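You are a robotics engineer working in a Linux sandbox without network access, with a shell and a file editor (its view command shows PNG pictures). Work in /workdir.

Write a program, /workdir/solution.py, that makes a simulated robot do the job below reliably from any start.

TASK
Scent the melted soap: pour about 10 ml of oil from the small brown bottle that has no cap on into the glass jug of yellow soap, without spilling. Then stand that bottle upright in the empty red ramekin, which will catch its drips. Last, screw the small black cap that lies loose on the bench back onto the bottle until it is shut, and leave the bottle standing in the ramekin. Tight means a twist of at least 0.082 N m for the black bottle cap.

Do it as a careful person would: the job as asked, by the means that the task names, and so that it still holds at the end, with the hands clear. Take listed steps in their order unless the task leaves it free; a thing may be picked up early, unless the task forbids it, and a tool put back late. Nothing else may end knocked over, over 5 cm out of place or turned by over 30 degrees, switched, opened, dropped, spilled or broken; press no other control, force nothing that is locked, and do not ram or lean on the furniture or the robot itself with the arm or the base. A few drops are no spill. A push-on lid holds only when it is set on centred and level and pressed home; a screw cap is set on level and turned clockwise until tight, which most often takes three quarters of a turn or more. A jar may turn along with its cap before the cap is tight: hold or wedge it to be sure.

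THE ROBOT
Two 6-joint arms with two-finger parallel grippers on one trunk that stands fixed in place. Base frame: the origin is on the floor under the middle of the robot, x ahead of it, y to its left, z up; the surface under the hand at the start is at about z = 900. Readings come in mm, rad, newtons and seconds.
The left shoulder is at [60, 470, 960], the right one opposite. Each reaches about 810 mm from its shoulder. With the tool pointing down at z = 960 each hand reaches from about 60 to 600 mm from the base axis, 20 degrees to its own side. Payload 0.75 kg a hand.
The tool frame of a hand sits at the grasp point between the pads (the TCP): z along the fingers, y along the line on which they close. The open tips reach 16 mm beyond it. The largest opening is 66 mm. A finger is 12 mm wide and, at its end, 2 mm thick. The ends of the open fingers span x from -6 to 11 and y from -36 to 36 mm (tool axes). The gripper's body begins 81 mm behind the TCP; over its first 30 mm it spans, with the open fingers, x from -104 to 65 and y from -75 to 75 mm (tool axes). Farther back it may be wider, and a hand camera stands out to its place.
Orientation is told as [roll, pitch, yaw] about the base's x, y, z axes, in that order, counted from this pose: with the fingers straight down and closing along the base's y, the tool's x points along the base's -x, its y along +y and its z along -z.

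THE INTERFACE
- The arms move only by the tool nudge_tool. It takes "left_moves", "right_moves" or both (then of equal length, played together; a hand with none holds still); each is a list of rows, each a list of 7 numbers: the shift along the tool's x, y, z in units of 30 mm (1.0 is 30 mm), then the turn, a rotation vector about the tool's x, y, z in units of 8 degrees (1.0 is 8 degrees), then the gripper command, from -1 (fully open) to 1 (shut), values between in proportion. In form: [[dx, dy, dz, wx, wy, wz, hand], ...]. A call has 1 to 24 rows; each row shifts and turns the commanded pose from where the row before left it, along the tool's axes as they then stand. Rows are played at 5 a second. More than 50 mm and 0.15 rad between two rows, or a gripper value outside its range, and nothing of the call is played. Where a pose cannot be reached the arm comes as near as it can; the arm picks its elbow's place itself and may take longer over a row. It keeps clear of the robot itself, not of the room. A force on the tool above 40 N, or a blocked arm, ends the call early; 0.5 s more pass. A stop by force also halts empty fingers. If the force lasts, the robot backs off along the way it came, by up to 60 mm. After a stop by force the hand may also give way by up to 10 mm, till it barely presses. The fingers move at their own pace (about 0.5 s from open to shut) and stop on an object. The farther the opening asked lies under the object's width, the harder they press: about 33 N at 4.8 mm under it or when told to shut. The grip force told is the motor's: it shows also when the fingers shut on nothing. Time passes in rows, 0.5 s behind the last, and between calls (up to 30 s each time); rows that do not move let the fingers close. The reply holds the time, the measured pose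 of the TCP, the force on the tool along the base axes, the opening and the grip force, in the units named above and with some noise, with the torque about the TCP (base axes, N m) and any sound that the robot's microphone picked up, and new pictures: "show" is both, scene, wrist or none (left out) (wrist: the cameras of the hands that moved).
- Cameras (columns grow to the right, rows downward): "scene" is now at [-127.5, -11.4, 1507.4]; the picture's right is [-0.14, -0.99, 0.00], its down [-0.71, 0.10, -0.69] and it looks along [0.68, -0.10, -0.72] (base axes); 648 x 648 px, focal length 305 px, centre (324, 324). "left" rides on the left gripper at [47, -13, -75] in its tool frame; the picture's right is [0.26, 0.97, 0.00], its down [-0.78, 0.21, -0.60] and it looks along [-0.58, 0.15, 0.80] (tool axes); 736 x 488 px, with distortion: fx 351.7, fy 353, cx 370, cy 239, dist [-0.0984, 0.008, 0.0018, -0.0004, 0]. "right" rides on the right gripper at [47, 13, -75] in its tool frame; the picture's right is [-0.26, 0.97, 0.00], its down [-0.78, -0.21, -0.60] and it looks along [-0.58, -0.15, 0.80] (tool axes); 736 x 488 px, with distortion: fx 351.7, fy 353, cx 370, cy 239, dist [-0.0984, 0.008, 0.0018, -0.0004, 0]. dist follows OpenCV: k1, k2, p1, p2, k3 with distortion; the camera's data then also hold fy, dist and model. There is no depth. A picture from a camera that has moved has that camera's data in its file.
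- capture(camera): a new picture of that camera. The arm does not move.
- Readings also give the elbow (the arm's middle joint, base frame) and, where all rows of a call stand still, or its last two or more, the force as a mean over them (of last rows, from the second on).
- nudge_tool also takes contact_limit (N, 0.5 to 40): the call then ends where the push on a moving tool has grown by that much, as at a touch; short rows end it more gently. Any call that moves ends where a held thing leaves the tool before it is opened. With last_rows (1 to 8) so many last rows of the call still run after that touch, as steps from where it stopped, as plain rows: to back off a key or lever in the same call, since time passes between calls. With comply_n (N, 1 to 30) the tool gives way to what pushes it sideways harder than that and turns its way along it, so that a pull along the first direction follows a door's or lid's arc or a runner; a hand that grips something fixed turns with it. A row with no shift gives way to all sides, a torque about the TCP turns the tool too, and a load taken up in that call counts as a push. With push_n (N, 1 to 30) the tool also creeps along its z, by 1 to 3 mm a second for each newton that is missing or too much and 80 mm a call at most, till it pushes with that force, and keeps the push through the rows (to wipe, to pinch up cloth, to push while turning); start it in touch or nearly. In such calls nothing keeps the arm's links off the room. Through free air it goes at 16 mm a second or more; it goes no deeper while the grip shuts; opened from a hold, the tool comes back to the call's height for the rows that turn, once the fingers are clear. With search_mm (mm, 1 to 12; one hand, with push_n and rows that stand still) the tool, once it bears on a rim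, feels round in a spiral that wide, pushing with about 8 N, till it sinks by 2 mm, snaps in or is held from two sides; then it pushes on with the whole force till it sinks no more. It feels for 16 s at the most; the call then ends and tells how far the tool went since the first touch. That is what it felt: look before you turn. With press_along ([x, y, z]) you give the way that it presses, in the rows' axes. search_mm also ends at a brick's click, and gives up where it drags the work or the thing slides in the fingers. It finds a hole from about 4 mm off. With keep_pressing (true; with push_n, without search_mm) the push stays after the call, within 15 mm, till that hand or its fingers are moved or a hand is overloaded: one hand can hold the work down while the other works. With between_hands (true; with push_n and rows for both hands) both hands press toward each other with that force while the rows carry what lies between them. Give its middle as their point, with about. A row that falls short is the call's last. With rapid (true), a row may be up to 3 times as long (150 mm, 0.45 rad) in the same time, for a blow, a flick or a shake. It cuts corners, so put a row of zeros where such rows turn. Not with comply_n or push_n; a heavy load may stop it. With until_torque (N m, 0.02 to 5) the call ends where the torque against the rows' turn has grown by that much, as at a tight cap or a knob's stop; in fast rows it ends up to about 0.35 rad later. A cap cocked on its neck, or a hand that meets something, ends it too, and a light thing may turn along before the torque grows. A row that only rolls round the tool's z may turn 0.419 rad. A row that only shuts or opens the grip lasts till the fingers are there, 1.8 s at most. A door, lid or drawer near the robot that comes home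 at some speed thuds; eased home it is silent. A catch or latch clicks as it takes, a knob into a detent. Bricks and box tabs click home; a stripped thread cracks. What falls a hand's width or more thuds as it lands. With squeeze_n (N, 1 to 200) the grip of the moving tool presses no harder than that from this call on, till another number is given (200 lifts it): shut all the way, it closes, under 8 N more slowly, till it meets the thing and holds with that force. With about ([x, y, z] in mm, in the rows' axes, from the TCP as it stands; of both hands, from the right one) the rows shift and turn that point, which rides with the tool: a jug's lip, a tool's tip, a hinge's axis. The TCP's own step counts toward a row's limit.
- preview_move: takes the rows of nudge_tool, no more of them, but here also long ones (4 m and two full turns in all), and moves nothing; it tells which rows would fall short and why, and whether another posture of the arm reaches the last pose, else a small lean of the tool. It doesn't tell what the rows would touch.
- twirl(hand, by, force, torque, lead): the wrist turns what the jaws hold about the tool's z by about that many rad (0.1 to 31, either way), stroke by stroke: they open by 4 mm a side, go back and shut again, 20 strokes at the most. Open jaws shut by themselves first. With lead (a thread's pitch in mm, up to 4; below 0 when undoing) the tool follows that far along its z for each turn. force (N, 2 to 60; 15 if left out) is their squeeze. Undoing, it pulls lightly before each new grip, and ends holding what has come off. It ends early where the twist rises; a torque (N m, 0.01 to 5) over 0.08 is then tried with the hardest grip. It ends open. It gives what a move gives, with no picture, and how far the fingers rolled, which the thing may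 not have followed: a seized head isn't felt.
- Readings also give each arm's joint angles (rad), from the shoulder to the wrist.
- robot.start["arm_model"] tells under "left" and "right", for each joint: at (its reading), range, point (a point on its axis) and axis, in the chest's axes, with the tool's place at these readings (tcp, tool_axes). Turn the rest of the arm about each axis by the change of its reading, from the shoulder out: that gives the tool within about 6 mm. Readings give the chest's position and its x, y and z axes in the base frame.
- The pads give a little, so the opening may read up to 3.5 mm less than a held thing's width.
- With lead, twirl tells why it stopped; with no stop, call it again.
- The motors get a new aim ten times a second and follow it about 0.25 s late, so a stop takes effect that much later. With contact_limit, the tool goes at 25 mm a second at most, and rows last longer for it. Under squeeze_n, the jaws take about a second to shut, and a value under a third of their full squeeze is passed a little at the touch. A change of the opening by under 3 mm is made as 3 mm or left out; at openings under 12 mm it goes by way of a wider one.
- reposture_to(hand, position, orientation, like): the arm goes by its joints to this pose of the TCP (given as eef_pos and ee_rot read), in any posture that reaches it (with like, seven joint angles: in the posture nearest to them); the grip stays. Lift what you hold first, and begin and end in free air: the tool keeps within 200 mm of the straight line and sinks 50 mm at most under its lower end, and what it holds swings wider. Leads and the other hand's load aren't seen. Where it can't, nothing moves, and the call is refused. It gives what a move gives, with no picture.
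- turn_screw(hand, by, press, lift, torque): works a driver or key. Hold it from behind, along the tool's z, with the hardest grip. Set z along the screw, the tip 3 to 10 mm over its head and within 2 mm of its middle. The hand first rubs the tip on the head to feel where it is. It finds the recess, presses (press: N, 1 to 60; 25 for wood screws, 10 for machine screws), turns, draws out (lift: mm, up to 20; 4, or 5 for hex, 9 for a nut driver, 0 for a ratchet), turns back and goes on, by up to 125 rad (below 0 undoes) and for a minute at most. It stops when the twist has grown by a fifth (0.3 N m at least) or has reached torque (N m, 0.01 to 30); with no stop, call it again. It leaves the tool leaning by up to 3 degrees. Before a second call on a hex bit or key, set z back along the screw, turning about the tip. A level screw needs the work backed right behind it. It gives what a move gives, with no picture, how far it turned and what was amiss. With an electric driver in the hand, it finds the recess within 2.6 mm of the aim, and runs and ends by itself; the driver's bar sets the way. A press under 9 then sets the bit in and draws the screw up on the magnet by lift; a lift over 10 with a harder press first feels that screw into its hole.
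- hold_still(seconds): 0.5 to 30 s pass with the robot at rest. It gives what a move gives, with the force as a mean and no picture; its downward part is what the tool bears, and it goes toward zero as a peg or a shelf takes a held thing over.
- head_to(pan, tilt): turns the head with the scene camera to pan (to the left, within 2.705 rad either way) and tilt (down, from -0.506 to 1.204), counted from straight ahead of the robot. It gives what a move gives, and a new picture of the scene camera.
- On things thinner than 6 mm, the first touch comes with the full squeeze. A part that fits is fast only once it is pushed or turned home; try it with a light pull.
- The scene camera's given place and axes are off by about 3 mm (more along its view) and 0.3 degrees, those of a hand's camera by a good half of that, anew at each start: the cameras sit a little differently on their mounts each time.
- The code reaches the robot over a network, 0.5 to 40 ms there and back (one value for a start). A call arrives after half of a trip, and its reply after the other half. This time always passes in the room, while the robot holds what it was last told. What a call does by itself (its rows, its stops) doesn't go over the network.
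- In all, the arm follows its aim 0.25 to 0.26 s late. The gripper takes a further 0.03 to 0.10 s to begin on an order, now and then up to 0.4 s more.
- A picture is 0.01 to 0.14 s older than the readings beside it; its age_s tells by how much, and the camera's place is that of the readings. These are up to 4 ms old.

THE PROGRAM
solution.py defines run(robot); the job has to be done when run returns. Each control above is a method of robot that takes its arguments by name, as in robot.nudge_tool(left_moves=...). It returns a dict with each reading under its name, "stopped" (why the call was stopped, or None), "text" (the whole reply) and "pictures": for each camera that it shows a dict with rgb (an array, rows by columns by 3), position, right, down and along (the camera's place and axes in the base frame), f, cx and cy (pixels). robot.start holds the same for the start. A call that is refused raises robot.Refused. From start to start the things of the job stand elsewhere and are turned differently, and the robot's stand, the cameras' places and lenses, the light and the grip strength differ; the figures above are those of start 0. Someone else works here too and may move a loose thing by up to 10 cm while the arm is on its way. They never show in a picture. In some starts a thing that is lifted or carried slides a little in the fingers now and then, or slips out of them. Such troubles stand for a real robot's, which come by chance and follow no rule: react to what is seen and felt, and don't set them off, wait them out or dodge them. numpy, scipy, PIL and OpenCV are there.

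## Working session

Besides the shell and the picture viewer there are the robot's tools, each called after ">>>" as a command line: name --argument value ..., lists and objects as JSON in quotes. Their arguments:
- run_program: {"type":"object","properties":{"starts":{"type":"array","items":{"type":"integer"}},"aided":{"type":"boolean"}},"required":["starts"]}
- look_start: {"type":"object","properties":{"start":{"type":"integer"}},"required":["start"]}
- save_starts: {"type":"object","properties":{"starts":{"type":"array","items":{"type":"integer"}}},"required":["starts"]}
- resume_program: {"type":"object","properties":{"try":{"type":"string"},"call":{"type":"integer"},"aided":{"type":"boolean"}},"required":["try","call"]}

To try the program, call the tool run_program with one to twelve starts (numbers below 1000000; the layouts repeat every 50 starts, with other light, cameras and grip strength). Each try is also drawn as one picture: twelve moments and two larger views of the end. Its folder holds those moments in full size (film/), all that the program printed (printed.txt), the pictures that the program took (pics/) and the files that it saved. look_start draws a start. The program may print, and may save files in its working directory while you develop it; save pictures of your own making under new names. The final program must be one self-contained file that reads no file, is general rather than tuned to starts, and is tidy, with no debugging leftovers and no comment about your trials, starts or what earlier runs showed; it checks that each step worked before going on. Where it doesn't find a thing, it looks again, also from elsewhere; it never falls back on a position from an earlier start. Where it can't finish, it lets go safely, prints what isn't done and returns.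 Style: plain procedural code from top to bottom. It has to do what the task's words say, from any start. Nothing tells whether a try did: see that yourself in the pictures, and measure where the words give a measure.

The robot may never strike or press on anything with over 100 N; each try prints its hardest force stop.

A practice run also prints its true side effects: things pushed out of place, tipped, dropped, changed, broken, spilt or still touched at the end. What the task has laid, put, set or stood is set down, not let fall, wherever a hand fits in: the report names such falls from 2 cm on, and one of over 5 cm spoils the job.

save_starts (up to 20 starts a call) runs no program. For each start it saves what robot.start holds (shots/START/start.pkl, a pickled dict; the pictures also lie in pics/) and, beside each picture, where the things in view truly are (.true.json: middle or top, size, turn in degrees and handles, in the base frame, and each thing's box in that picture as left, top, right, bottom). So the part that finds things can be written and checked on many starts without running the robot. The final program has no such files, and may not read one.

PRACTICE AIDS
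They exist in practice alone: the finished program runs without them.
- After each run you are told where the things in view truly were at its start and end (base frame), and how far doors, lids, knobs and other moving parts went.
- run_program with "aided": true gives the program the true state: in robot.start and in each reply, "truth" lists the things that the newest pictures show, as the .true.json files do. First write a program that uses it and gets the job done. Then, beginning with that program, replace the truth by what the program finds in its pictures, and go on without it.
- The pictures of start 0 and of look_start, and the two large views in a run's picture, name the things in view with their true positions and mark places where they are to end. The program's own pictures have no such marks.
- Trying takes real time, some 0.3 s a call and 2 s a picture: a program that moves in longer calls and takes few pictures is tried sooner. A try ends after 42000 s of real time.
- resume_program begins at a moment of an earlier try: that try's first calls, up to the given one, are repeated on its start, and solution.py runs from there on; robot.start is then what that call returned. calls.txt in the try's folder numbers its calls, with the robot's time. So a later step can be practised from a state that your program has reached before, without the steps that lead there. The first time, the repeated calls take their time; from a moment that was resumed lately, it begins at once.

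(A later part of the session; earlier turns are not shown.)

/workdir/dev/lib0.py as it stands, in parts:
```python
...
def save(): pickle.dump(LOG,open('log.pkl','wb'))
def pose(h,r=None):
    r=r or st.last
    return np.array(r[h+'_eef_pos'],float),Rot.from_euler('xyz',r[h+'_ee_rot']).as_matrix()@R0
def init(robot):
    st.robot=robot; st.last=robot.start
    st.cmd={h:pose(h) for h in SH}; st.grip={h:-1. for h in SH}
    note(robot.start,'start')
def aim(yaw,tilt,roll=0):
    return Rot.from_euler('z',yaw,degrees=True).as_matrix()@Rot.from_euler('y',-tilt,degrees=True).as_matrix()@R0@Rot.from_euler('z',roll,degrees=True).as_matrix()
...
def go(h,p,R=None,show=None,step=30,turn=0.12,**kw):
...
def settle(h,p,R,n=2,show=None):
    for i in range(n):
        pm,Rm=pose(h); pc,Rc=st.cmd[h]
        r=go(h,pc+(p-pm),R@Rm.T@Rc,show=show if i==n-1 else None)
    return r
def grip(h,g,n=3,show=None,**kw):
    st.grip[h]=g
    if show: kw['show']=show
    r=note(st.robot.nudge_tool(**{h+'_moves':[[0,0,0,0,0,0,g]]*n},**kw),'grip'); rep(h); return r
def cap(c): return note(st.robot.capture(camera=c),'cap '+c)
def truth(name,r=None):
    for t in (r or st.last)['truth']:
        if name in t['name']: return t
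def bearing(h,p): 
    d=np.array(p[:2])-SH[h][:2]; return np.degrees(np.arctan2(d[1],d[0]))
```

View /workdir/m.png

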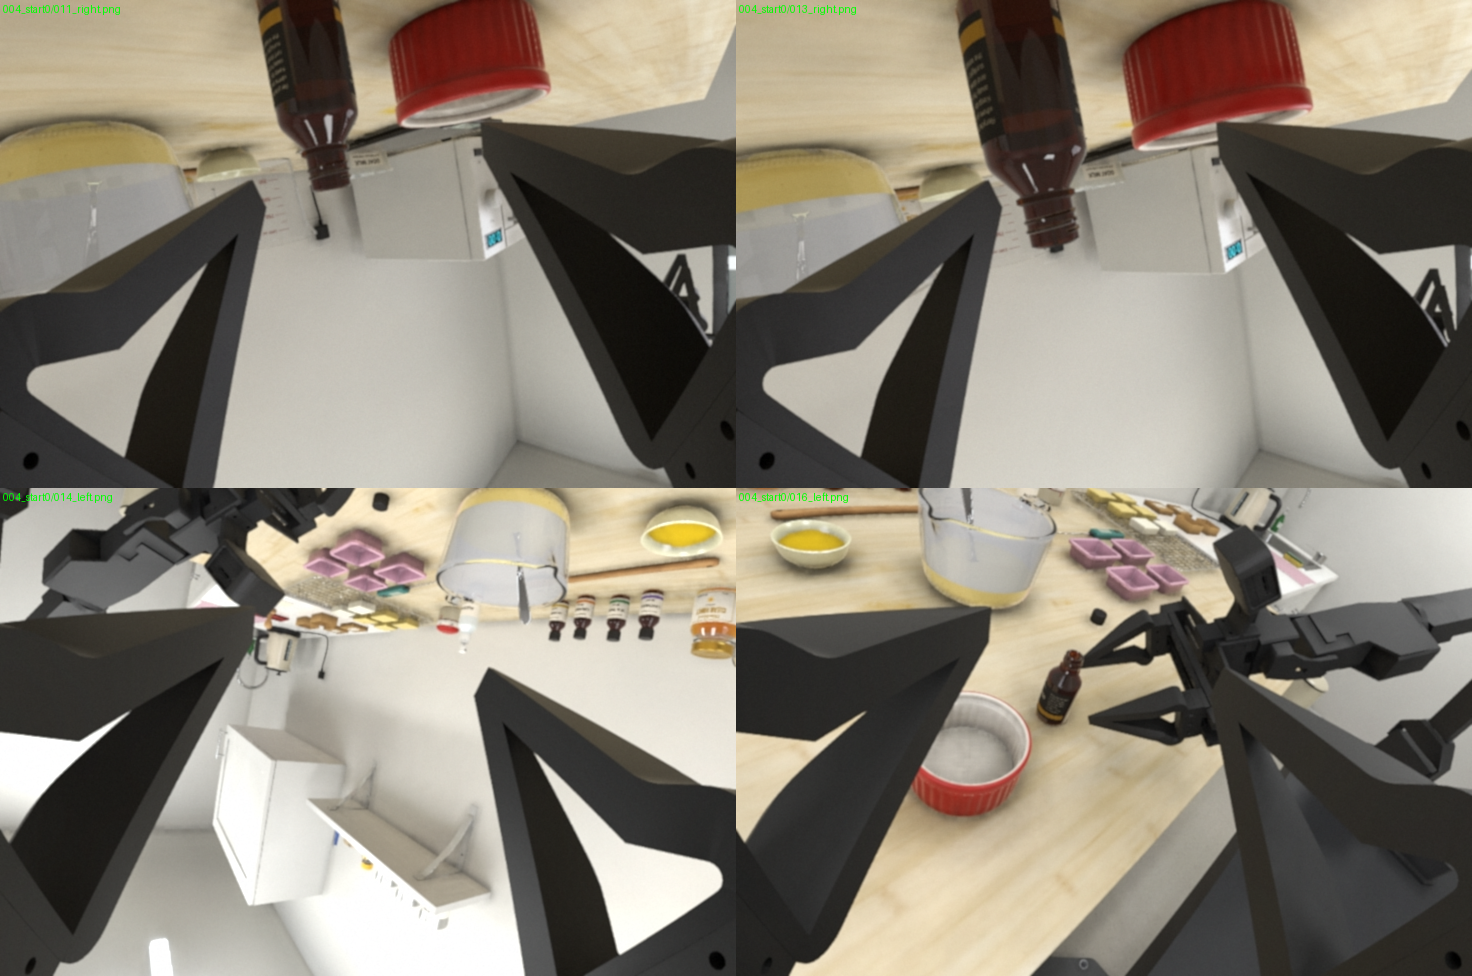

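```bash
cd /workdir; cat > zoom.py <<'E'
import sys,numpy as np
from PIL import Image, ImageDraw
# zoom.py cols scale gamma file:x0,y0,x1,y1 ...
cols=int(sys.argv[1]); sc=float(sys.argv[2]); g=float(sys.argv[3]); ims=[]
for a in sys.argv[4:]:
    f,b=a.split(':'); b=[int(x) for x in b.split(',')]
    i=Image.open(f).convert('RGB').crop(b)
    i=Image.fromarray((255*(np.asarray(i)/255.)**g).astype(np.uint8)).resize((int(i.width*sc),int(i.height*sc)),Image.BICUBIC)
    ImageDraw.Draw(i).text((3,3),'/'.join(f.split('/')[-3::2]) ,fill=(0,255,0)); ims.append(i)
w=max(i.width for i in ims); h=max(i.height for i in ims)
W=Image.new('RGB',(w*cols,h*((len(ims)+cols-1)//cols)))
for k,i in enumerate(ims): W.paste(i,(w*(k%cols),h*(k//cols)))
W.save('/workdir/m.png')
E
P=runs/004_start0/pics; python3 zoom.py 2 3.5 0.5 $P/011_right.png:230,0,390,260 $P/013_right.png:210,0,370,260
```

```text
(no output)
```

View /workdir/m.png

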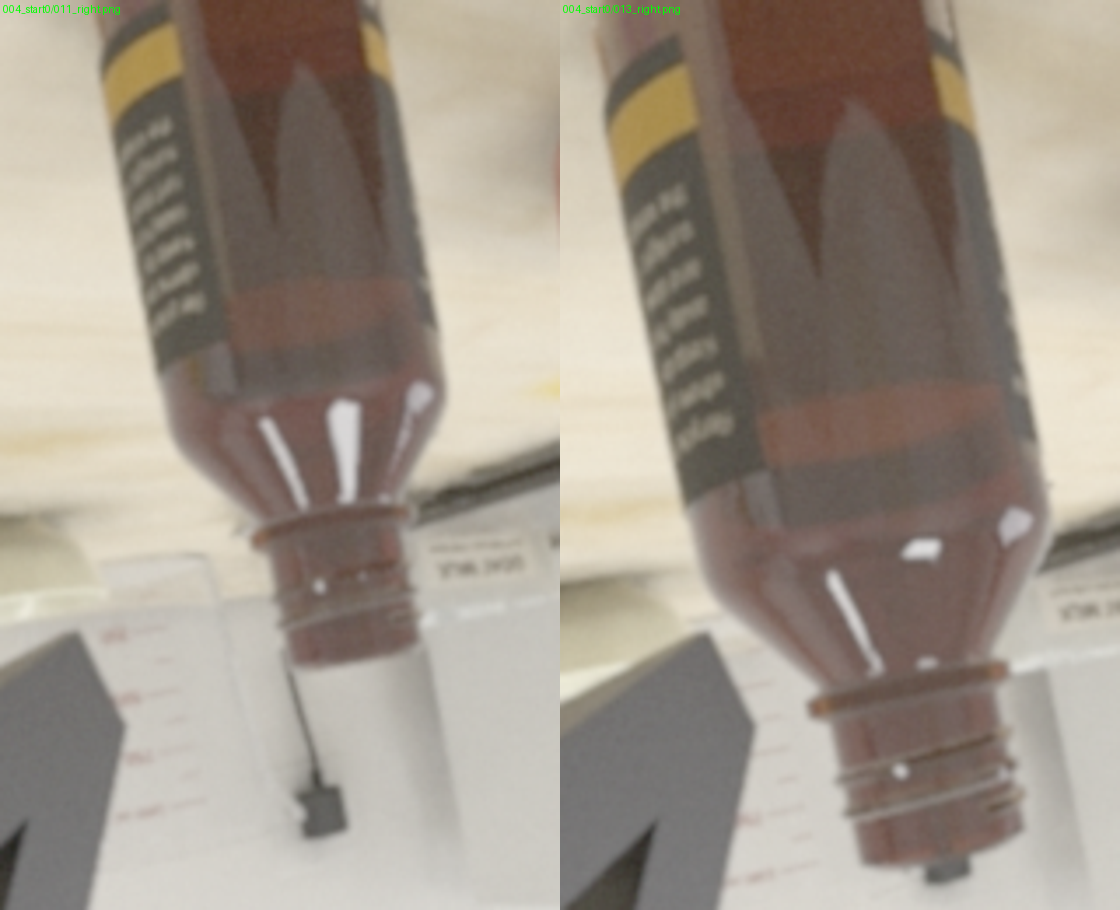

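```bash
cd /workdir; cat > dev/e2.py <<'E'
def run(robot):
    init(robot)
    go('right',[500,-100,1130],aim(25,90)); settle('right',np.array([500,-100,1130.]),aim(25,90),1)
    go('left',[330,90,1130],aim(-72,54),show='both')
    grip('right',0.33); cap('left')
    go('right',[500,-100,1130],aim(25,90,90)); cap('left')
    go('right',[500,-100,1130],aim(25,90,0)); grip('right',-1)
    go('left',[300,300,1200],aim(-50,54))
    b=np.array([419,-6,900.]); j=np.array([647,-56,1009.])
    h='right'; yaw=bearing(h,b); R=aim(yaw,62)
    p=b+[0,0,42]
    go(h,p-R[:,2]*90+[0,0,30],R)
    go(h,p-R[:,2]*50,R); settle(h,p-R[:,2]*50,R,1)
    settle(h,p,R,2,show='wrist')
    grip(h,1,4,show='wrist')
    go(h,p+[0,0,150],R,show='wrist')
    print(truth('oil bottle'))
    u=R.T@[0,0,1]
    yaw=bearing(h,j)
    mouth=j+[0,0,35]-25*np.array([np.cos(np.radians(yaw)),np.sin(np.radians(yaw)),0])
    go('left',[470,110,1060],aim(-47,54),show='wrist')
    for roll in [0,30,50,65,75]+list(range(80,122,3))+[90,60,0]:
        Rp=aim(yaw,62,roll)
        lift=max(0,(70-roll)*1.1)
        go(h,mouth+[0,0,lift]-Rp@u*37,Rp,show='wrist')
        t=truth('oil bottle'); print(roll,np.degrees(np.arccos((pose(h)[1]@u)[2])).round(1),t)
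        if roll>=75: cap('left')
    cap('scene')
    save()
E
cat dev/lib0.py dev/e2.py > solution.py
```

```text
(no output)
```

>>> run_program --starts '[0]' --aided true

```text
start 0: the program ran to its end; ended at 55 s after 57 calls; force stops 3, the hardest at 40 N; side effects: none; picture: runs/005_start0/film.png
truly, at the start (base frame, mm): lemongrass oil bottle middle [419.0, -6.0, 939.0], turned 117.0 degrees; glass measuring jug middle [653.0, -74.0, 954.0], turned 109.0 degrees; ramekin middle [402.0, 101.0, 923.0], turned -22.0 degrees; microwave time dial middle [613.0, 615.0, 1046.0], turned to 0.0 degrees (shut 0.0, open 330.0); kitchen scale tare button middle [538.0, 320.0, 919.0], slid to -0.0 (shut 0.0, open 2.0); soap mould middle [605.0, -458.0, 914.0], turned -87.0 degrees; microwave start button middle [623.0, 594.0, 946.0], slid to -0.0 (shut 0.0, open 2.0); soap mould middle [599.0, -333.0, 914.0], turned -87.0 degrees; kitchen scale middle [621.0, 379.0, 909.0], turned -87.0 degrees; microwave stop button middle [621.0, 638.0, 946.0], slid to -0.0 (shut 0.0, open 2.0); black bottle cap middle [537.0, -190.0, 908.0], turned -87.0 degrees
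truly, at the end (base frame, mm): lemongrass oil bottle middle [419.0, -6.0, 939.0], turned 117.0 degrees; glass measuring jug middle [653.0, -74.0, 954.0], turned 109.0 degrees; ramekin middle [402.0, 101.0, 923.0], turned -22.0 degrees; stirring spoon middle [682.0, -54.0, 965.0], turned 171.0 degrees; teaspoon middle [668.0, 221.0, 907.0], turned 8.0 degrees; small dish middle [736.0, 112.0, 916.0], turned -87.0 degrees; kitchen scale middle [621.0, 379.0, 909.0], turned -87.0 degrees; black bottle cap middle [537.0, -190.0, 908.0], turned -87.0 degrees; melting jug middle [878.0, 236.0, 972.0], turned -57.0 degrees; wooden spatula middle [865.0, -15.0, 906.0], turned -85.0 degrees
truly, parts that move: microwave time dial turns from 0 (shut) to 330 (open) degrees: 0 at the start, 0 to 0 on the way, 0 at the end; kitchen scale tare button slides from 0 (shut) to 2 (open) mm: -0 at the start, -0 to -0 on the way, -0 at the end; microwave start button slides from 0 (shut) to 2 (open) mm: -0 at the start, -0 to -0 on the way, -0 at the end; microwave stop button slides from 0 (shut) to 2 (open) mm: -0 at the start, -0 to -0 on the way, -0 at the end
, 979.0]}
t=47.1 right p=[ 313.5   20.  1158.6] err=[-312.2   53.5  112.9] rerr=[-96.8 -40.1  -1.8] F=[-0.9, -1.5, 1.8] T=[-0.05, 0.05, -0.15] gap=0.0 gf=24.5 q=[1.463, 0.623, 0.0, 0.948, -1.52, 1.616, 1.602]
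110 25.2 {'name': 'lemongrass oil bottle', 'centre': [419.0, -6.0, 939.0], 'size': [33.0, 33.0, 79.0], 'yaw': 117.0, 'tilt': 0, 'foot_top_z': [900.0, 979.0]}
t=47.9 right p=[ 313.7   20.5 1159.4] err=[-313.    54.   112.3] rerr=[-96.9 -39.9  -1.8] F=[-2.1, -9.7, -1.0] T=[-0.05, 0.08, -0.34] gap=0.0 gf=24.5 q=[1.463, 0.627, 0.0, 0.941, -1.52, 1.616, 1.648]
113 25.5 {'name': 'lemongrass oil bottle', 'centre': [419.0, -6.0, 939.0], 'size': [33.0, 33.0, 79.0], 'yaw': 117.0, 'tilt': 0, 'foot_top_z': [900.0, 979.0]}
t=48.6 right p=[ 313.9   22.8 1159.5] err=[-313.8   56.5  111. ] rerr=[-97.1 -40.   -1.7] F=[-2.0, -22.6, -5.4] T=[0.0, 0.09, 0.34] gap=0.0 gf=24.2 q=[1.463, 0.637, 0.0, 0.92, -1.52, 1.616, 1.688]
116 26.0 {'name': 'lemongrass oil bottle', 'centre': [419.0, -6.0, 939.0], 'size': [33.0, 33.0, 79.0], 'yaw': 117.0, 'tilt': 0, 'foot_top_z': [900.0, 979.0]}
t=49.4 right p=[ 314.1   25.2 1160.1] err=[-314.6   59.1  110.3] rerr=[-96.8 -40.   -1.7] F=[-1.1, -4.5, 0.9] T=[-0.03, 0.07, 0.01] gap=0.0 gf=24.3 q=[1.463, 0.649, 0.0, 0.895, -1.52, 1.618, 1.731]
119 27.0 {'name': 'lemongrass oil bottle', 'centre': [419.0, -6.0, 939.0], 'size': [33.0, 33.0, 79.0], 'yaw': 117.0, 'tilt': 0, 'foot_top_z': [900.0, 979.0]}
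t=51.0 right p=[ 313.4   16.  1142.2] err=[-306.9   50.9  106.4] rerr=[-97.6 -40.1  -1.8] F=[2.6, 24.6, 2.5] T=[0.04, 0.17, 0.21] gap=0.0 gf=24.1 q=[1.463, 0.609, 0.0, 1.03, -1.522, 1.614, 1.306]
90 31.3 {'name': 'lemongrass oil bottle', 'centre': [419.0, -6.0, 939.0], 'size': [33.0, 33.0, 79.0], 'yaw': 117.0, 'tilt': 0, 'foot_top_z': [900.0, 979.0]}
t=52.6 right p=[ 309.9   10.1 1148.8] err=[-306.6   53.   116.4] rerr=[-98.3 -40.   -1.5] F=[4.0, 19.7, -0.2] T=[0.05, 0.14, 0.33] gap=0.0 gf=24.8 q=[1.468, 0.585, 0.0, 1.051, -1.52, 1.625, 0.766]
60 53.8 {'name': 'lemongrass oil bottle', 'centre': [419.0, -6.0, 939.0], 'size': [33.0, 33.0, 79.0], 'yaw': 117.0, 'tilt': 0, 'foot_top_z': [900.0, 979.0]}
t=55.0 right p=[ 284.1   59.  1180.9] err=[-342.5  129.4   96.9] rerr=[-97.  -40.3  -1.7] F=[-1.1, -15.8, -2.4] T=[0.04, 0.06, 0.38] gap=0.0 gf=24.6 q=[1.522, 0.927, 0.0, 0.314, -1.56, 1.682, -0.654]
0 105.1 {'name': 'lemongrass oil bottle', 'centre': [419.0, -6.0, 939.0], 'size': [33.0, 33.0, 79.0], 'yaw': 117.0, 'tilt': 0, 'foot_top_z': [900.0, 979.0]}
```

```bash
cd /workdir; head -24 runs/005_start0/printed.txt | cut -c1-260; python3 -c "
import pickle
L=pickle.load(open('runs/005_start0/log.pkl','rb'))
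for i,l in enumerate(L[:20]):
    t=l[1]['text'].split('\n')
    ex=[x for x in t if not x.startswith(('left_','right_','chest','head','clock'))]
    print(i,l[0],ex, [k for k in l[1] if not k.startswith(('left_','right_','chest','head','clock'))])
" | cut -c1-500; P=runs/005_start0/pics; ls $P | head -20
```

```text
t=3.6 right p=[ 498.9 -102.3 1124.5] err=[-1.1 -2.3 -5.5] rerr=[-0.7  0.9 -0.4] F=[-8.4, -10.2, -0.1] T=[-0.07, 0.25, 0.16] gap=65.9 gf=0.0 q=[0.836, 0.162, 0.0, 1.812, -2.285, 0.55, 2.367]
t=4.3 right p=[ 499.6  -97.1 1130.7] err=[-1.5  0.6 -4.8] rerr=[-0.8  0.2  0.1] F=[-9.3, -9.2, 0.2] T=[-0.07, 0.3, 0.21] gap=65.9 gf=0.1 q=[0.836, 0.173, 0.0, 1.798, -2.34, 0.56, 2.412]
t=7.5 left p=[ 328.9   94.2 1125.3] err=[-1.1  4.2 -4.7] rerr=[ 1.2 -0.1  0.2] F=[-7.8, 8.3, -5.2] T=[0.3, 0.18, -0.14] gap=65.9 gf=0.1 q=[0.799, -0.152, 0.0, 1.789, 0.557, 0.71, -0.733]
t=8.9 right p=[ 499.7  -96.6 1131.1] err=[-1.4  1.1 -4.4] rerr=[-0.6  0.3  0.1] F=[-8.9, -8.8, -2.0] T=[0.04, -0.17, -0.16] gap=22.1 gf=0.1 q=[0.836, 0.175, 0.0, 1.794, -2.34, 0.559, 2.414]
t=10.9 right p=[ 501.1  -99.3 1129.3] err=[ 1.1  0.7 -0.7] rerr=[-46.5 -21.3  -0.4] F=[-7.6, -10.3, -2.4] T=[-0.14, -0.04, 0.06] gap=22.1 gf=0.0 q=[0.838, 0.175, 0.0, 1.791, -2.29, 0.56, 3.051]
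t=14.5 right p=[ 500.7  -98.3 1130.9] err=[0.7 1.7 0.9] rerr=[-46.  -21.3  -0.6] F=[-6.9, -7.5, -2.3] T=[0.05, -0.22, -0.15] gap=22.1 gf=0.1 q=[0.84, 0.175, 0.0, 1.789, -2.292, 0.564, 1.489]
t=16.0 right p=[ 500.8  -97.9 1131.4] err=[0.8 2.1 1.4] rerr=[-46.1 -21.6  -0.6] F=[-5.9, -5.6, 0.1] T=[-0.03, -0.17, -0.11] gap=65.9 gf=0.1 q=[0.84, 0.175, 0.0, 1.789, -2.295, 0.564, 1.489]
t=18.1 left p=[ 301.9  298.  1195.2] err=[ 1.9 -2.  -4.8] rerr=[ 0.9  0.5 -0.2] F=[5.2, -4.6, 1.1] T=[0.01, -0.25, 0.2] gap=65.9 gf=0.1 q=[0.342, -0.672, 0.0, 1.96, 0.485, 1.056, -0.599]
t=20.1 right p=[ 423.5 -172.7  984. ] err=[  53.1 -103.9  -30.3] rerr=[-46.6 -21.   -0.2] F=[9.6, 7.9, -3.8] T=[0.19, -0.05, 0.28] gap=65.9 gf=0.0 q=[0.871, 0.037, 0.0, 2.058, -1.129, 0.501, 0.401]
t=21.2 right p=[ 461.  -186.   952.3] err=[  69.  -145.1  -13.2] rerr=[-45.8 -21.6  -0.7] F=[-6.2, -4.3, 3.6] T=[-0.13, -0.01, -0.31] gap=65.9 gf=0.1 q=[0.764, 0.14, 0.0, 2.056, -1.367, 0.379, 0.6]
STOP stopped in row 5 (right hand): the force on the tool passed its limit at 40 N (the readings are from after the stop); the commanded pose is now the measured one
t=22.7 right p=[ 457.1 -148.1  935.3] err=[ 134.1 -252.3  -43.3] rerr=[-71.3 -34.9  -6.4] F=[1.7, 2.6, -1.1] T=[0.2, 0.22, 0.11] gap=65.8 gf=0.1 q=[0.752, 0.208, 0.0, 2.079, -2.159, 0.22, 1.71]
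STOP stopped in row 3 (right hand): the force on the tool passed its limit at 40 N (the readings are from after the stop); the commanded pose is now the measured one
t=23.8 right p=[ 461.9 -141.1  935. ] err=[ 177.  -387.4  -50.3] rerr=[-90.5 -48.2 -10.8] F=[-0.1, 3.1, -2.6] T=[0.33, -0.21, -0.19] gap=65.9 gf=0.0 q=[0.74, 0.23, 0.0, 2.072, -2.484, 0.232, 2.117]
STOP stopped in row 3 (right hand): the force on the tool passed its limit at 40 N (the readings are from after the stop); the commanded pose is now the measured one
t=24.8 right p=[ 467.5 -139.2  933.8] err=[ 225.5 -520.6  -58.5] rerr=[-104.6  -60.9  -15.2] F=[-0.2, -0.3, -3.7] T=[0.34, -0.26, -0.08] gap=65.9 gf=0.1 q=[0.719, 0.251, 0.0, 2.073, -2.752, 0.262, 2.45]
t=26.5 right p=[ 467.  -138.7  933.4] err=[ 225.  -520.1  -58.9] rerr=[-104.6  -61.7  -14.8] F=[1.2, 3.1, 0.2] T=[0.04, 0.09, -0.04] gap=0.0 gf=25.2 q=[0.719, 0.251, 0.0, 2.072, -2.768, 0.257, 2.452]
t=29.8 right p=[ 287.3   58.6 1179.5] err=[-131.7   64.6   87.5] rerr=[-90.6 -54.1 -13.4] F=[0.5, -9.6, 0.8] T=[0.04, 0.06, 0.37] gap=0.0 gf=24.9 q=[1.517, 0.958, 0.0, 0.25, -1.557, 1.684, -0.689]
{'name': 'lemongrass oil bottle', 'centre': [419.0, -6.0, 939.0], 'size': [33.0, 33.0, 79.0], 'yaw': 117.0, 'tilt': 0, 'foot_top_z': [900.0, 979.0]}
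t=32.4 left p=[ 467.3  111.1 1050. ] err=[ -2.7   1.1 -10. ] rerr=[ 1.2  1.4 -0.2] F=[-11.1, 11.4, -4.1] T=[0.16, 0.34, -0.06] gap=65.9 gf=0.0 q=[0.681, 0.126, 0.0, 1.707, 0.283, 0.421, -0.346]
t=33.1 right p=[ 285.    57.8 1183.9] err=[-341.6  128.2   99.9] rerr=[-96.6 -40.   -1.8] F=[-1.7, -6.9, 0.5] T=[0.03, 0.22, -0.23] gap=0.0 gf=24.4 q=[1.522, 0.955, 0.0, 0.243, -1.56, 1.686, -0.688]
0 104.6 {'name': 'lemongrass oil bottle', 'centre': [419.0, -6.0, 939.0], 'size': [33.0, 33.0, 79.0], 'yaw': 117.0, 'tilt': 0, 'foot_top_z': [900.0, 979.0]}
t=34.7 right p=[ 295.4   34.9 1156.6] err=[-323.4   90.8  101.7] rerr=[-98.5 -40.2  -1.3] F=[2.0, 30.5, 3.5] T=[-0.04, -0.14, -0.36] gap=0.0 gf=24.5 q=[1.499, 0.695, 0.0, 0.833, -1.531, 1.658, 0.133]
30 80.1 {'name': 'lemongrass oil bottle', 'centre': [419.0, -6.0, 939.0], 'size': [33.0, 33.0, 79.0], 'yaw': 117.0, 'tilt': 0, 'foot_top_z': [900.0, 979.0]}
0 start [] ['stopped', 'text', 'truth', 'arm_model']
1 go ["right joints allow a turn about the tool's z of: [0.698, -5.411]"] ['stopped', 'text', "right joints allow a turn about the tool's z of", 'truth']
2 go ["right joints allow a turn about the tool's z of: [0.524, -5.411]"] ['stopped', 'text', "right joints allow a turn about the tool's z of", 'truth']
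3 go ["left joints allow a turn about the tool's z of: [2.269, -3.665]"] ['stopped', 'text', "left joints allow a turn about the tool's z of", 'truth']
4 grip ["right joints allow a turn about the tool's z of: [0.524, -5.411]"] ['stopped', 'text', "right joints allow a turn about the tool's z of", 'truth']
5 cap left ['taken'] ['stopped', 'text', 'taken', 'truth']
6 go ['right hand out of reach, approached as far as the arm can: row 7 (row 7: joint 6 at its end (1 is at the shoulder); short by 2.0 mm and 0.087 rad)', "right joints allow a turn about the tool's z of: [0.0, -6.109]"] ['stopped', 'text', 'right hand out of reach, approached as far as the arm can', "right joints allow a turn about the tool's z of", 'truth']
7 cap left ['taken'] ['stopped', 'text', 'taken', 'truth']
8 go ["right joints allow a turn about the tool's z of: [1.571, -4.538]"] ['stopped', 'text', "right joints allow a turn about the tool's z of", 'truth']
9 grip ["right joints allow a turn about the tool's z of: [1.571, -4.538]"] ['stopped', 'text', "right joints allow a turn about the tool's z of", 'truth']
10 go ["left joints allow a turn about the tool's z of: [2.443, -3.665]"] ['stopped', 'text', "left joints allow a turn about the tool's z of", 'truth']
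11 go ["right joints allow a turn about the tool's z of: [2.618, -3.491]"] ['stopped', 'text', "right joints allow a turn about the tool's z of", 'truth']
12 go ["right joints allow a turn about the tool's z of: [2.443, -3.665]"] ['stopped', 'text', "right joints allow a turn about the tool's z of", 'truth']
13 go ["right joints allow a turn about the tool's z of: [1.396, -4.712]", 'stops so far: 1, the hardest at 40 N', 'stopped in row 5 (right hand): the force on the tool passed its limit at 40 N (the readings are from after the stop); the commanded pose is now the measured one'] ['stopped', 'text', "right joints allow a turn about the tool's z of", 'stops so far', 'stopped in row 5 (right hand)', 'truth']
14 go ['right hand out of reach, approached as far as the arm can: row 3 (row 3: joint 4 at its end (1 is at the shoulder); short by 19.0 mm and 0.07 rad)', "right joints allow a turn about the tool's z of: [0.873, -5.061]", 'stops so far: 2, the hardest at 40 N', 'stopped in row 3 (right hand): the force on the tool passed its limit at 40 N (the readings are from after the stop); the commanded pose is now the measured one'] ['stopped', 'text', 'right hand out of reach, approached as far as the 
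15 go ['right hand out of reach, approached as far as the arm can: row 2 (row 2: joint 4 at its end (1 is at the shoulder); short by 7.0 mm and 0.017 rad)', "right joints allow a turn about the tool's z of: [0.524, -5.411]", 'stops so far: 3, the hardest at 40 N', 'stopped in row 3 (right hand): the force on the tool passed its limit at 40 N (the readings are from after the stop); the commanded pose is now the measured one'] ['stopped', 'text', 'right hand out of reach, approached as far as the 
16 grip ["right joints allow a turn about the tool's z of: [0.524, -5.411]", 'stops so far: 3, the hardest at 40 N'] ['stopped', 'text', "right joints allow a turn about the tool's z of", 'stops so far', 'truth']
17 go ['right hand out of reach, approached as far as the arm can: row 13 (row 13: the arm is stretched; short by 14.0 mm and 0.052 rad)', "right joints allow a turn about the tool's z of: [3.84, -2.269]", 'stops so far: 3, the hardest at 40 N'] ['stopped', 'text', 'right hand out of reach, approached as far as the arm can', "right joints allow a turn about the tool's z of", 'stops so far', 'truth']
18 go ["left joints allow a turn about the tool's z of: [2.618, -3.316]", 'stops so far: 3, the hardest at 40 N'] ['stopped', 'text', "left joints allow a turn about the tool's z of", 'stops so far', 'truth']
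19 go ['right hand out of reach, approached as far as the arm can: row 1 (row 1: the arm is stretched; short by 26.0 mm and 0.035 rad)', "right joints allow a turn about the tool's z of: [3.84, -2.269]", 'stops so far: 3, the hardest at 40 N'] ['stopped', 'text', 'right hand out of reach, approached as far as the arm can', "right joints allow a turn about the tool's z of", 'stops so far', 'truth']
000_left.json
000_left.png
000_right.json
000_right.png
000_scene.json
000_scene.png
003_left.json
003_left.png
003_scene.json
003_scene.png
005_left.json
005_left.png
007_left.json
007_left.png
017_right.json
017_right.png
018_right.json
018_right.png
020_right.json
020_right.png
```

```bash
cd /workdir; P=runs/005_start0/pics; python3 zoom.py 2 2 0.6 $P/003_left.png:150,0,560,330 $P/005_left.png:150,0,560,330 $P/007_left.png:150,0,560,330 $P/003_scene.png:180,130,590,460
```

```text
(no output)
```

View /workdir/m.png

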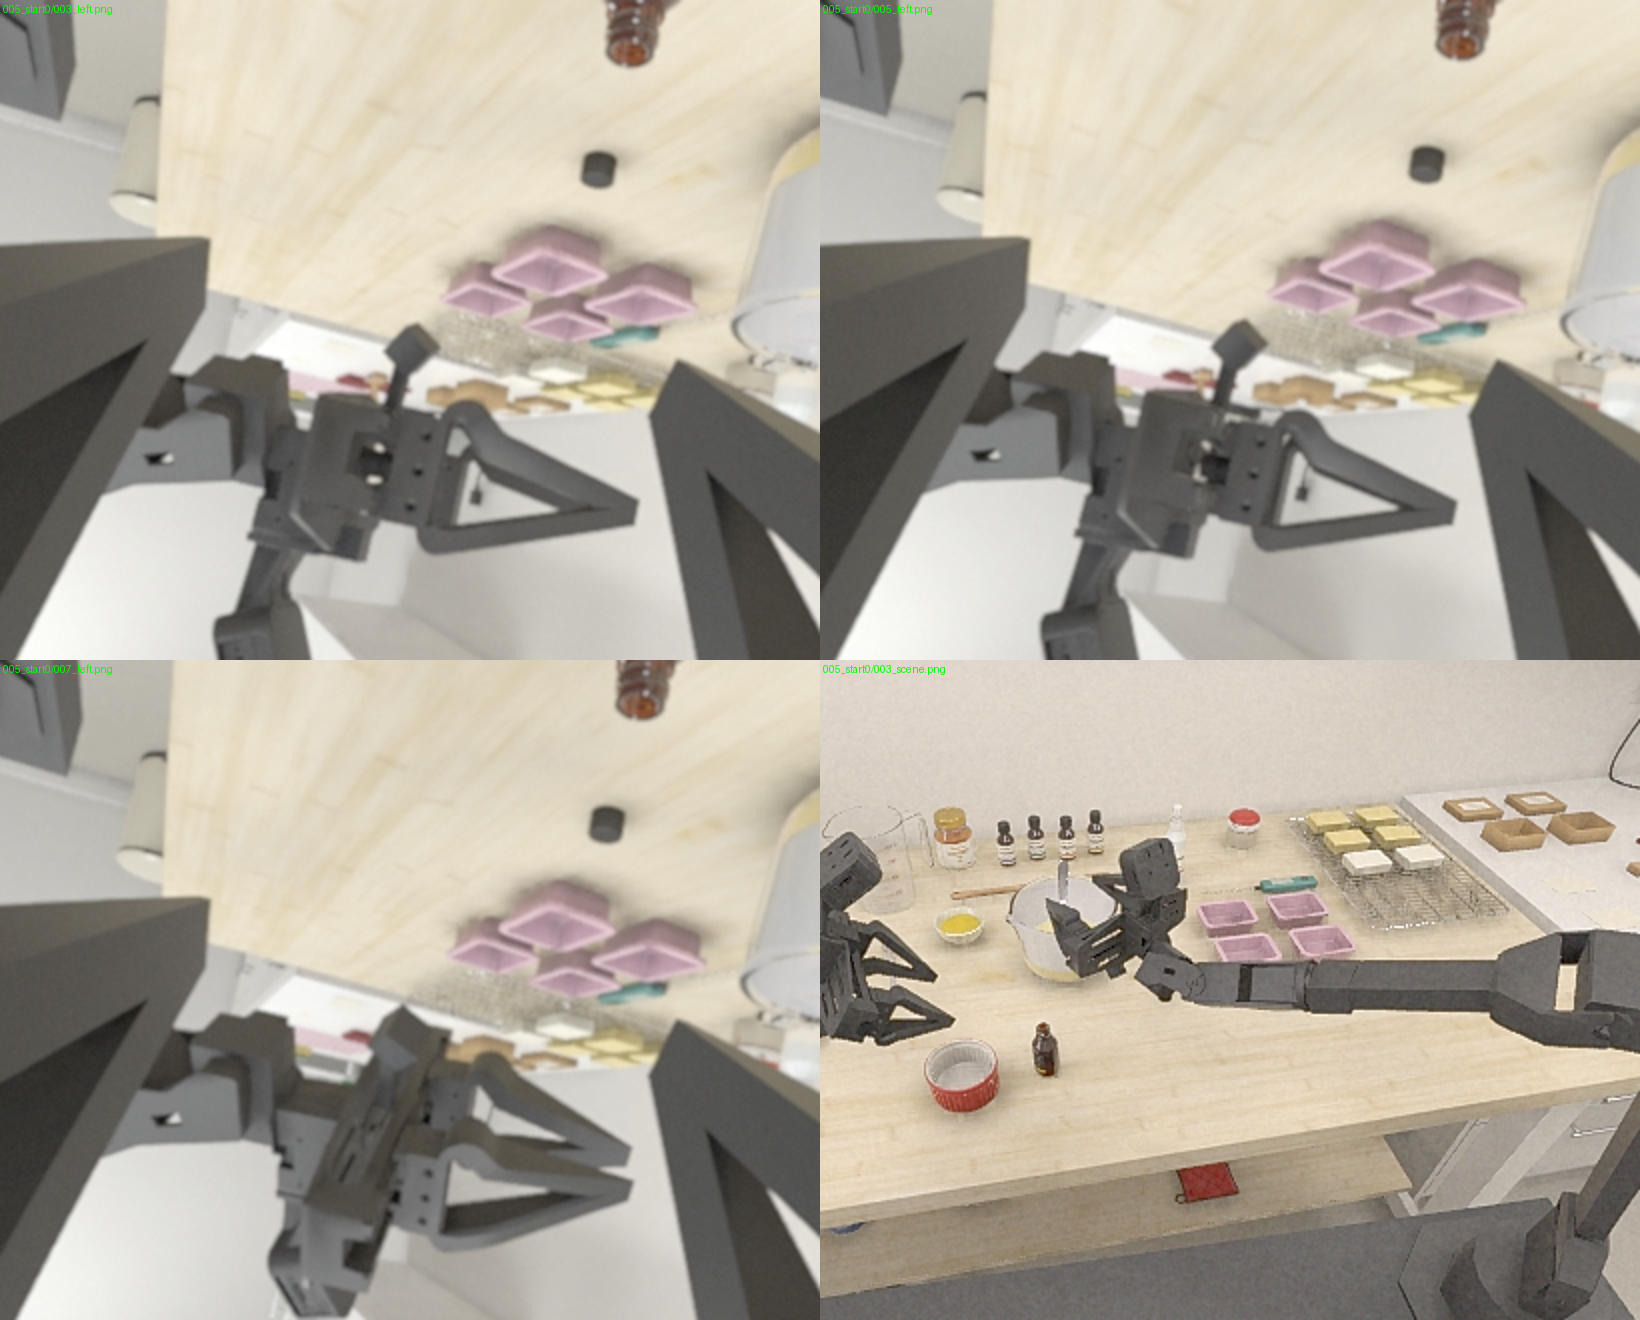

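```bash
cd /workdir; cat > rect.py <<'E'
import pickle,json,numpy as np,cv2
from scipy.spatial.transform import Rotation as Rot
R0=np.diag([-1.,1,-1])
L=pickle.load(open('runs/005_start0/log.pkl','rb'))
r=L[5][1]; c=L[5][2]['left']; im=cv2.imread('runs/005_start0/pics/005_left.png')
p=np.array(r['right_eef_pos']);R=Rot.from_euler('xyz',r['right_ee_rot']).as_matrix()@R0
out=[]
for y in (0,):
    z,x=np.meshgrid(np.arange(-220,40,.25),np.arange(-140,90,.25))
    P=p+np.stack([x,0*x+y,z],-1)@R.T
    Rc=np.array([c['right'],c['down'],c['along']])
    q=((P-c['position'])@Rc.T).reshape(-1,3)
    K=np.array([[c['f'],0,c['cx']],[0,c['fy'],c['cy']],[0,0,1]])
    uv=cv2.projectPoints(q,np.zeros(3),np.zeros(3),K,c['dist'])[0].reshape(x.shape+(2,)).astype(np.float32)
    o=cv2.remap((255*(im/255.)**.6).astype(np.uint8),uv[...,0],uv[...,1],cv2.INTER_CUBIC)
    for zz in range(-220,40,20): cv2.line(o,((zz+220)*4,0),((zz+220)*4,920),(0,255,0),1); cv2.putText(o,str(zz),((zz+220)*4,12),0,.4,(0,0,255))
    for xx in range(-140,90,20): cv2.line(o,(0,(xx+140)*4),(1040,(xx+140)*4),(0,255,0),1); cv2.putText(o,str(xx),(0,(xx+140)*4),0,.4,(0,0,255))
    out.append(o)
cv2.imwrite('m.png',np.hstack(out))
E
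python3 rect.py
cat > kin.py <<'E'
import pickle,numpy as np
from scipy.spatial.transform import Rotation as Rot
R0=np.diag([-1.,1,-1])
def fk(m,q,chest=np.array([0,0,960.])):
    R=np.eye(3);t=np.zeros(3);J=[]
    for a,p,q0,qi in zip(m['axis'],m['point'],m['at'],q):
        a=np.array(a);p=np.array(p)
        J.append((R@a,R@p+t))
        n=np.linalg.norm(a)
        if n==0: continue
        Ri=Rot.from_rotvec(a/n*(qi-q0)).as_matrix()
        t=t+R@(p-Ri@p);R=R@Ri
    p=R@m['tcp']+t
    return p+chest,R@np.array(m['tool_axes']).T,np.array([np.r_[np.cross(a,p-o),a] for a,o in J]).T
if __name__=='__main__':
  for run in ['004_start0','005_start0']:
    L=pickle.load(open(f'runs/{run}/log.pkl','rb')); M=L[0][1]['arm_model']
    for l in L[:16 if run[2]=='4' else 6]:
        for h in ['right','left']:
            r=l[1];q=np.array(r[h+'_joint angles']);p,R,J=fk(M[h],q)
            pm=np.array(r[h+'_eef_pos']);Rm=Rot.from_euler('xyz',r[h+'_ee_rot']).as_matrix()@R0
            pc,Rc=l[3][h]
            e=np.r_[pc-pm,Rot.from_matrix(Rc@Rm.T).as_rotvec()]
            dq=np.linalg.lstsq(J,e,rcond=None)[0]
            if np.abs(e[:3]).max()>.5: print(h,(p-pm).round(1),np.degrees(Rot.from_matrix(R@Rm.T).as_rotvec()).round(2),q,(dq*1000).round(0))
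E
python3 kin.py
```

```text
right [ 0.2 -0.3 -0.4] [-0.01  0.16 -0.07] [ 0.92  -0.216  0.     2.142 -0.087  0.175  0.091] [ -9.   3.  -0.   6.  84. -14. -87.]
right [ 0.3 -0.3  0.7] [ 0.15 -0.01 -0.08] [ 0.92  -0.215  0.     2.143 -0.099  0.164  0.093] [ -9.   1.   0.   5.  98.  -6. -92.]
right [ 0.3 -0.3  0.7] [ 0.15 -0.01 -0.08] [ 0.92  -0.215  0.     2.143 -0.099  0.164  0.093] [ -9.   1.   0.   5.  98.  -6. -92.]
right [ 0.3 -0.3  0.7] [ 0.15 -0.01 -0.08] [ 0.92  -0.215  0.     2.143 -0.099  0.164  0.093] [ -9.   1.   0.   5.  98.  -6. -92.]
right [-0.1 -0.2 -0.8] [-0.08  0.08  0.08] [ 0.909  0.126  0.     2.    -0.197 -0.014  0.183] [   2.    1.    0.   -8.  153.   -8. -140.]
right [ 0.2 -0.2  0.3] [ 0.05 -0.05 -0.05] [ 0.906  0.143  0.     1.993 -0.082 -0.047  0.077] [   8.    2.   -0.    6.  147.  -18. -130.]
right [ 0.2  0.1 -0.5] [-0.12  0.01  0.05] [ 0.915  0.147  0.     2.005  0.082 -0.066 -0.082] [ 6.  1. -0.  6. -9. -6. 23.]
right [-0.1  0.3  0.2] [ 0.06 -0.12  0.01] [ 0.918  0.148  0.     2.005  0.105 -0.063 -0.103] [  1.  -2.   0.   7. -84.  -1.  96.]
right [ 0.1 -0.3 -0.4] [-0.1   0.03  0.11] [ 0.913  0.257  0.     1.927  0.059 -0.073 -0.059] [  -1.    2.   -0.  -15. -160.    3.  168.]
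right [-0.2  0.1 -0.2] [-0.12  0.04  0.05] [ 0.913  0.264  0.     1.895 -0.117 -0.061  0.122] [ -1.  -1.  -0.  -7. -64.  -5.  66.]
right [ 0.4 -0.4 -0.1] [-0.01 -0.03 -0.06] [ 0.909  0.264  0.     1.894 -0.206 -0.061  0.204] [  2.  -1.  -0.  -5.  49.  -8. -39.]
left [-0.1 -0.2  0.3] [-0.06 -0.05 -0.02] [ 0.764 -0.353  0.     1.885  0.407  0.623 -0.49 ] [ -5.  13.  -0.   4.  38. -13. -30.]
right [ 0.4 -0.4 -0.1] [ 0.   -0.01 -0.01] [ 0.909  0.264  0.     1.894 -0.206 -0.061  0.204] [  1.  -1.  -0.  -5.  26.  -9. -16.]
left [-0.4 -0.2  0.3] [-0.03  0.02  0.01] [ 1.025 -0.419  0.     2.405 -2.539  0.269  1.007] [  3. -13.  -0.   5.  -8.   7.  14.]
right [ 0.4 -0.4 -0.1] [ 0.   -0.01 -0.01] [ 0.909  0.264  0.     1.894 -0.206 -0.061  0.204] [  1.  -1.  -0.  -5.  26.  -9. -16.]
left [0.4 0.3 0.4] [-0.01 -0.12  0.05] [ 1.026 -0.419  0.     2.41  -2.538  0.276 -0.396] [ -2. -13.   0.   0. -23.   1.  32.]
right [-0.6 -0.2  0.5] [ 0.02 -0.08 -0.  ] [ 0.836  0.162  0.     1.812 -2.285  0.55   2.367] [ -1.   4.  -0. -11. -29.   5.  27.]
right [-0.2 -0.2 -0.1] [-0.02 -0.04  0.02] [ 0.836  0.173  0.     1.798 -2.34   0.56   2.412] [-3. -2. -0. -8. -3. -1.  9.]
right [-0.   0.1 -1.2] [-0.06  0.13  0.01] [ 0.836  0.175  0.     1.798 -2.342  0.56   2.414] [-3. -2. -0. -9.  1. -2.  6.]
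left [0.2 0.5 0.2] [-0.12 -0.04  0.13] [ 0.799 -0.152  0.     1.789  0.557  0.71  -0.733] [ -1.   7.  -0. -13.  25.  -4. -13.]
right [0.2 0.  0. ] [ 0.03 -0.04  0.05] [ 0.836  0.175  0.     1.794 -2.34   0.559  2.414] [-4. -3. -0. -6. -5. -1.  9.]
left [0.5 0.4 0. ] [-0.01 -0.08  0.05] [ 0.799 -0.15   0.     1.787  0.565  0.71  -0.742] [ -1.   7.  -0. -13.  16.  -3.  -5.]Traceback (most recent call last):
  File "/workdir/rect.py", line 6, in <module>
    p=np.array(r['right_eef_pos']);R=Rot.from_euler('xyz',r['right_ee_rot']).as_matrix()@R0
               ~^^^^^^^^^^^^^^^^^
KeyError: 'right_eef_pos'
Traceback (most recent call last):
  File "/workdir/kin.py", line 20, in <module>
    r=l[1];q=np.array(r[h+'_joint angles']);p,R,J=fk(M[h],q)
                      ~^^^^^^^^^^^^^^^^^^^
KeyError: 'right_joint angles'
```

View /workdir/m.png

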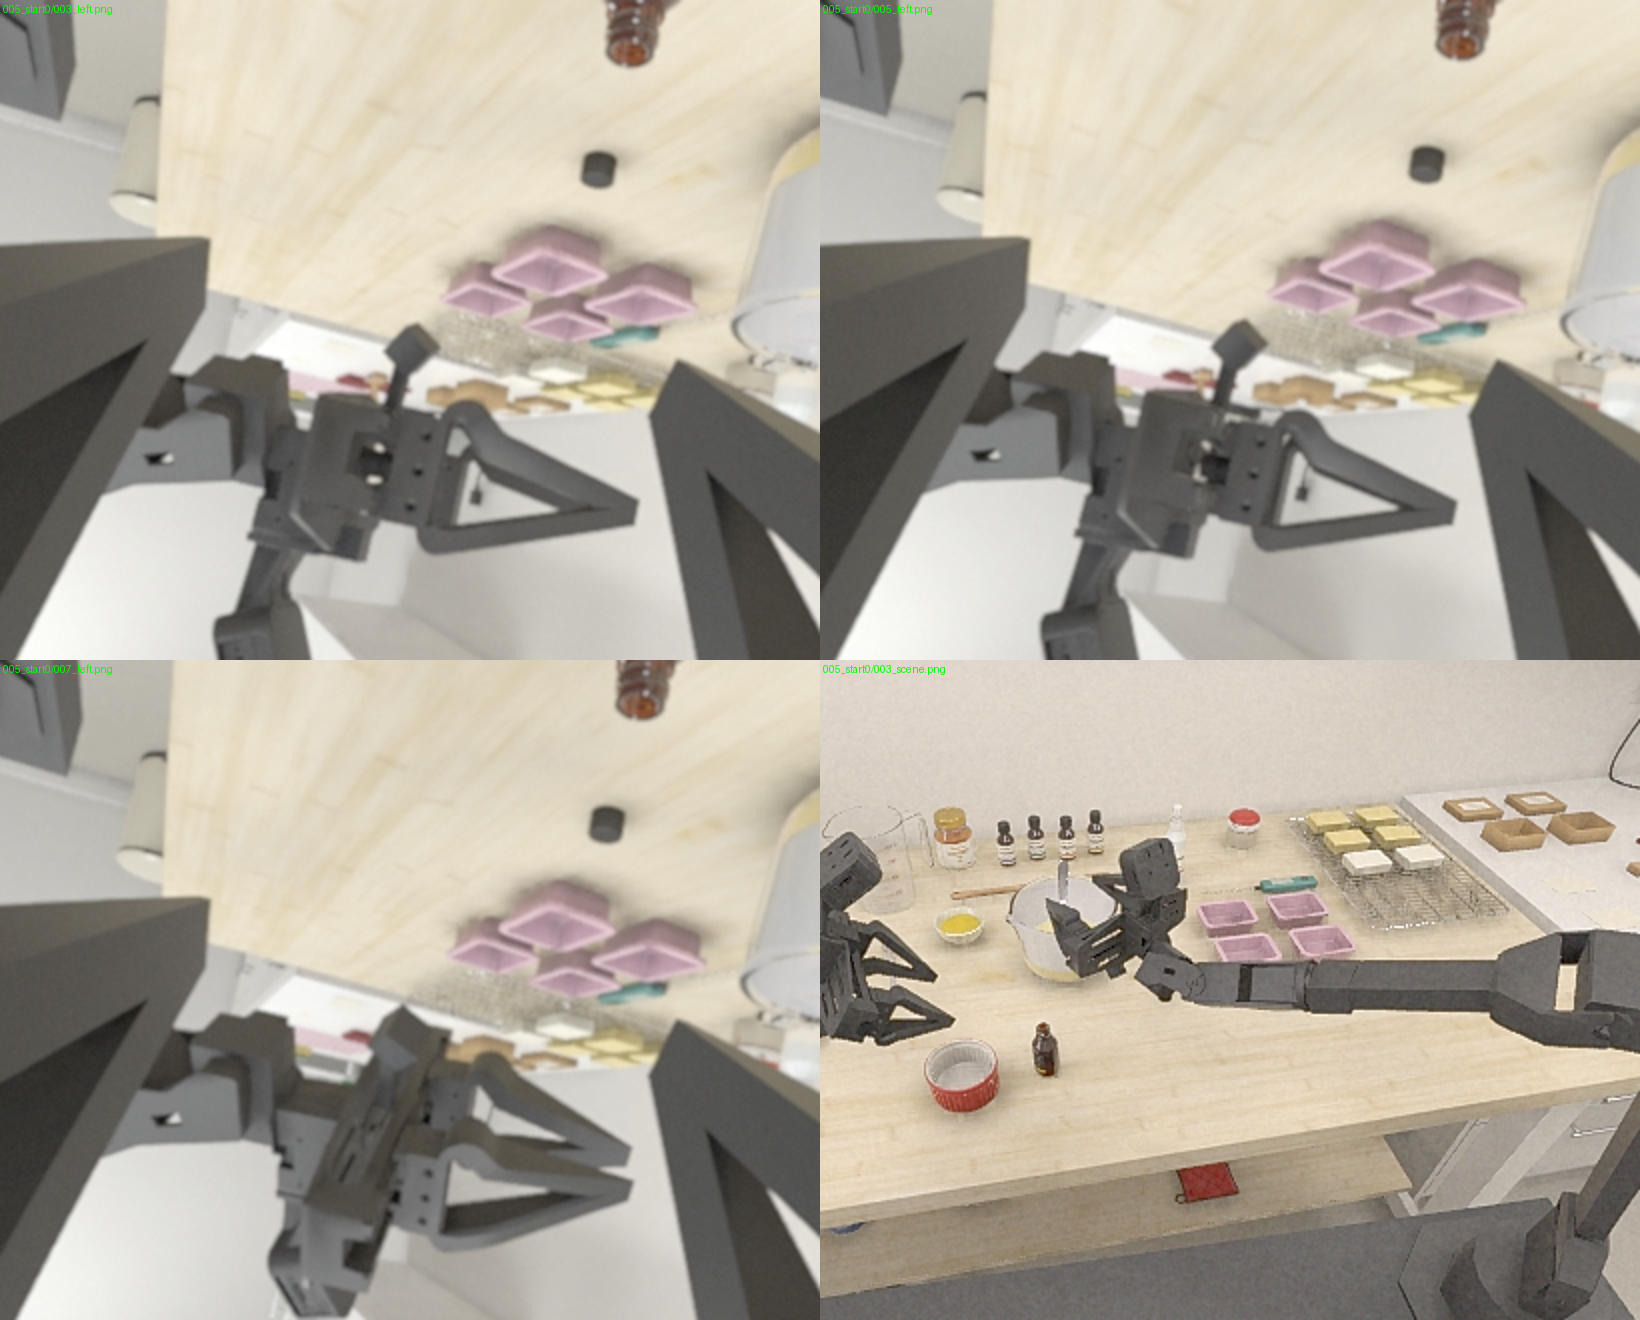

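```bash
cd /workdir; sed -i 's/r=L\[5\]\[1\]/r=L[4][1]/' rect.py; python3 rect.py
```

```text
(no output)
```

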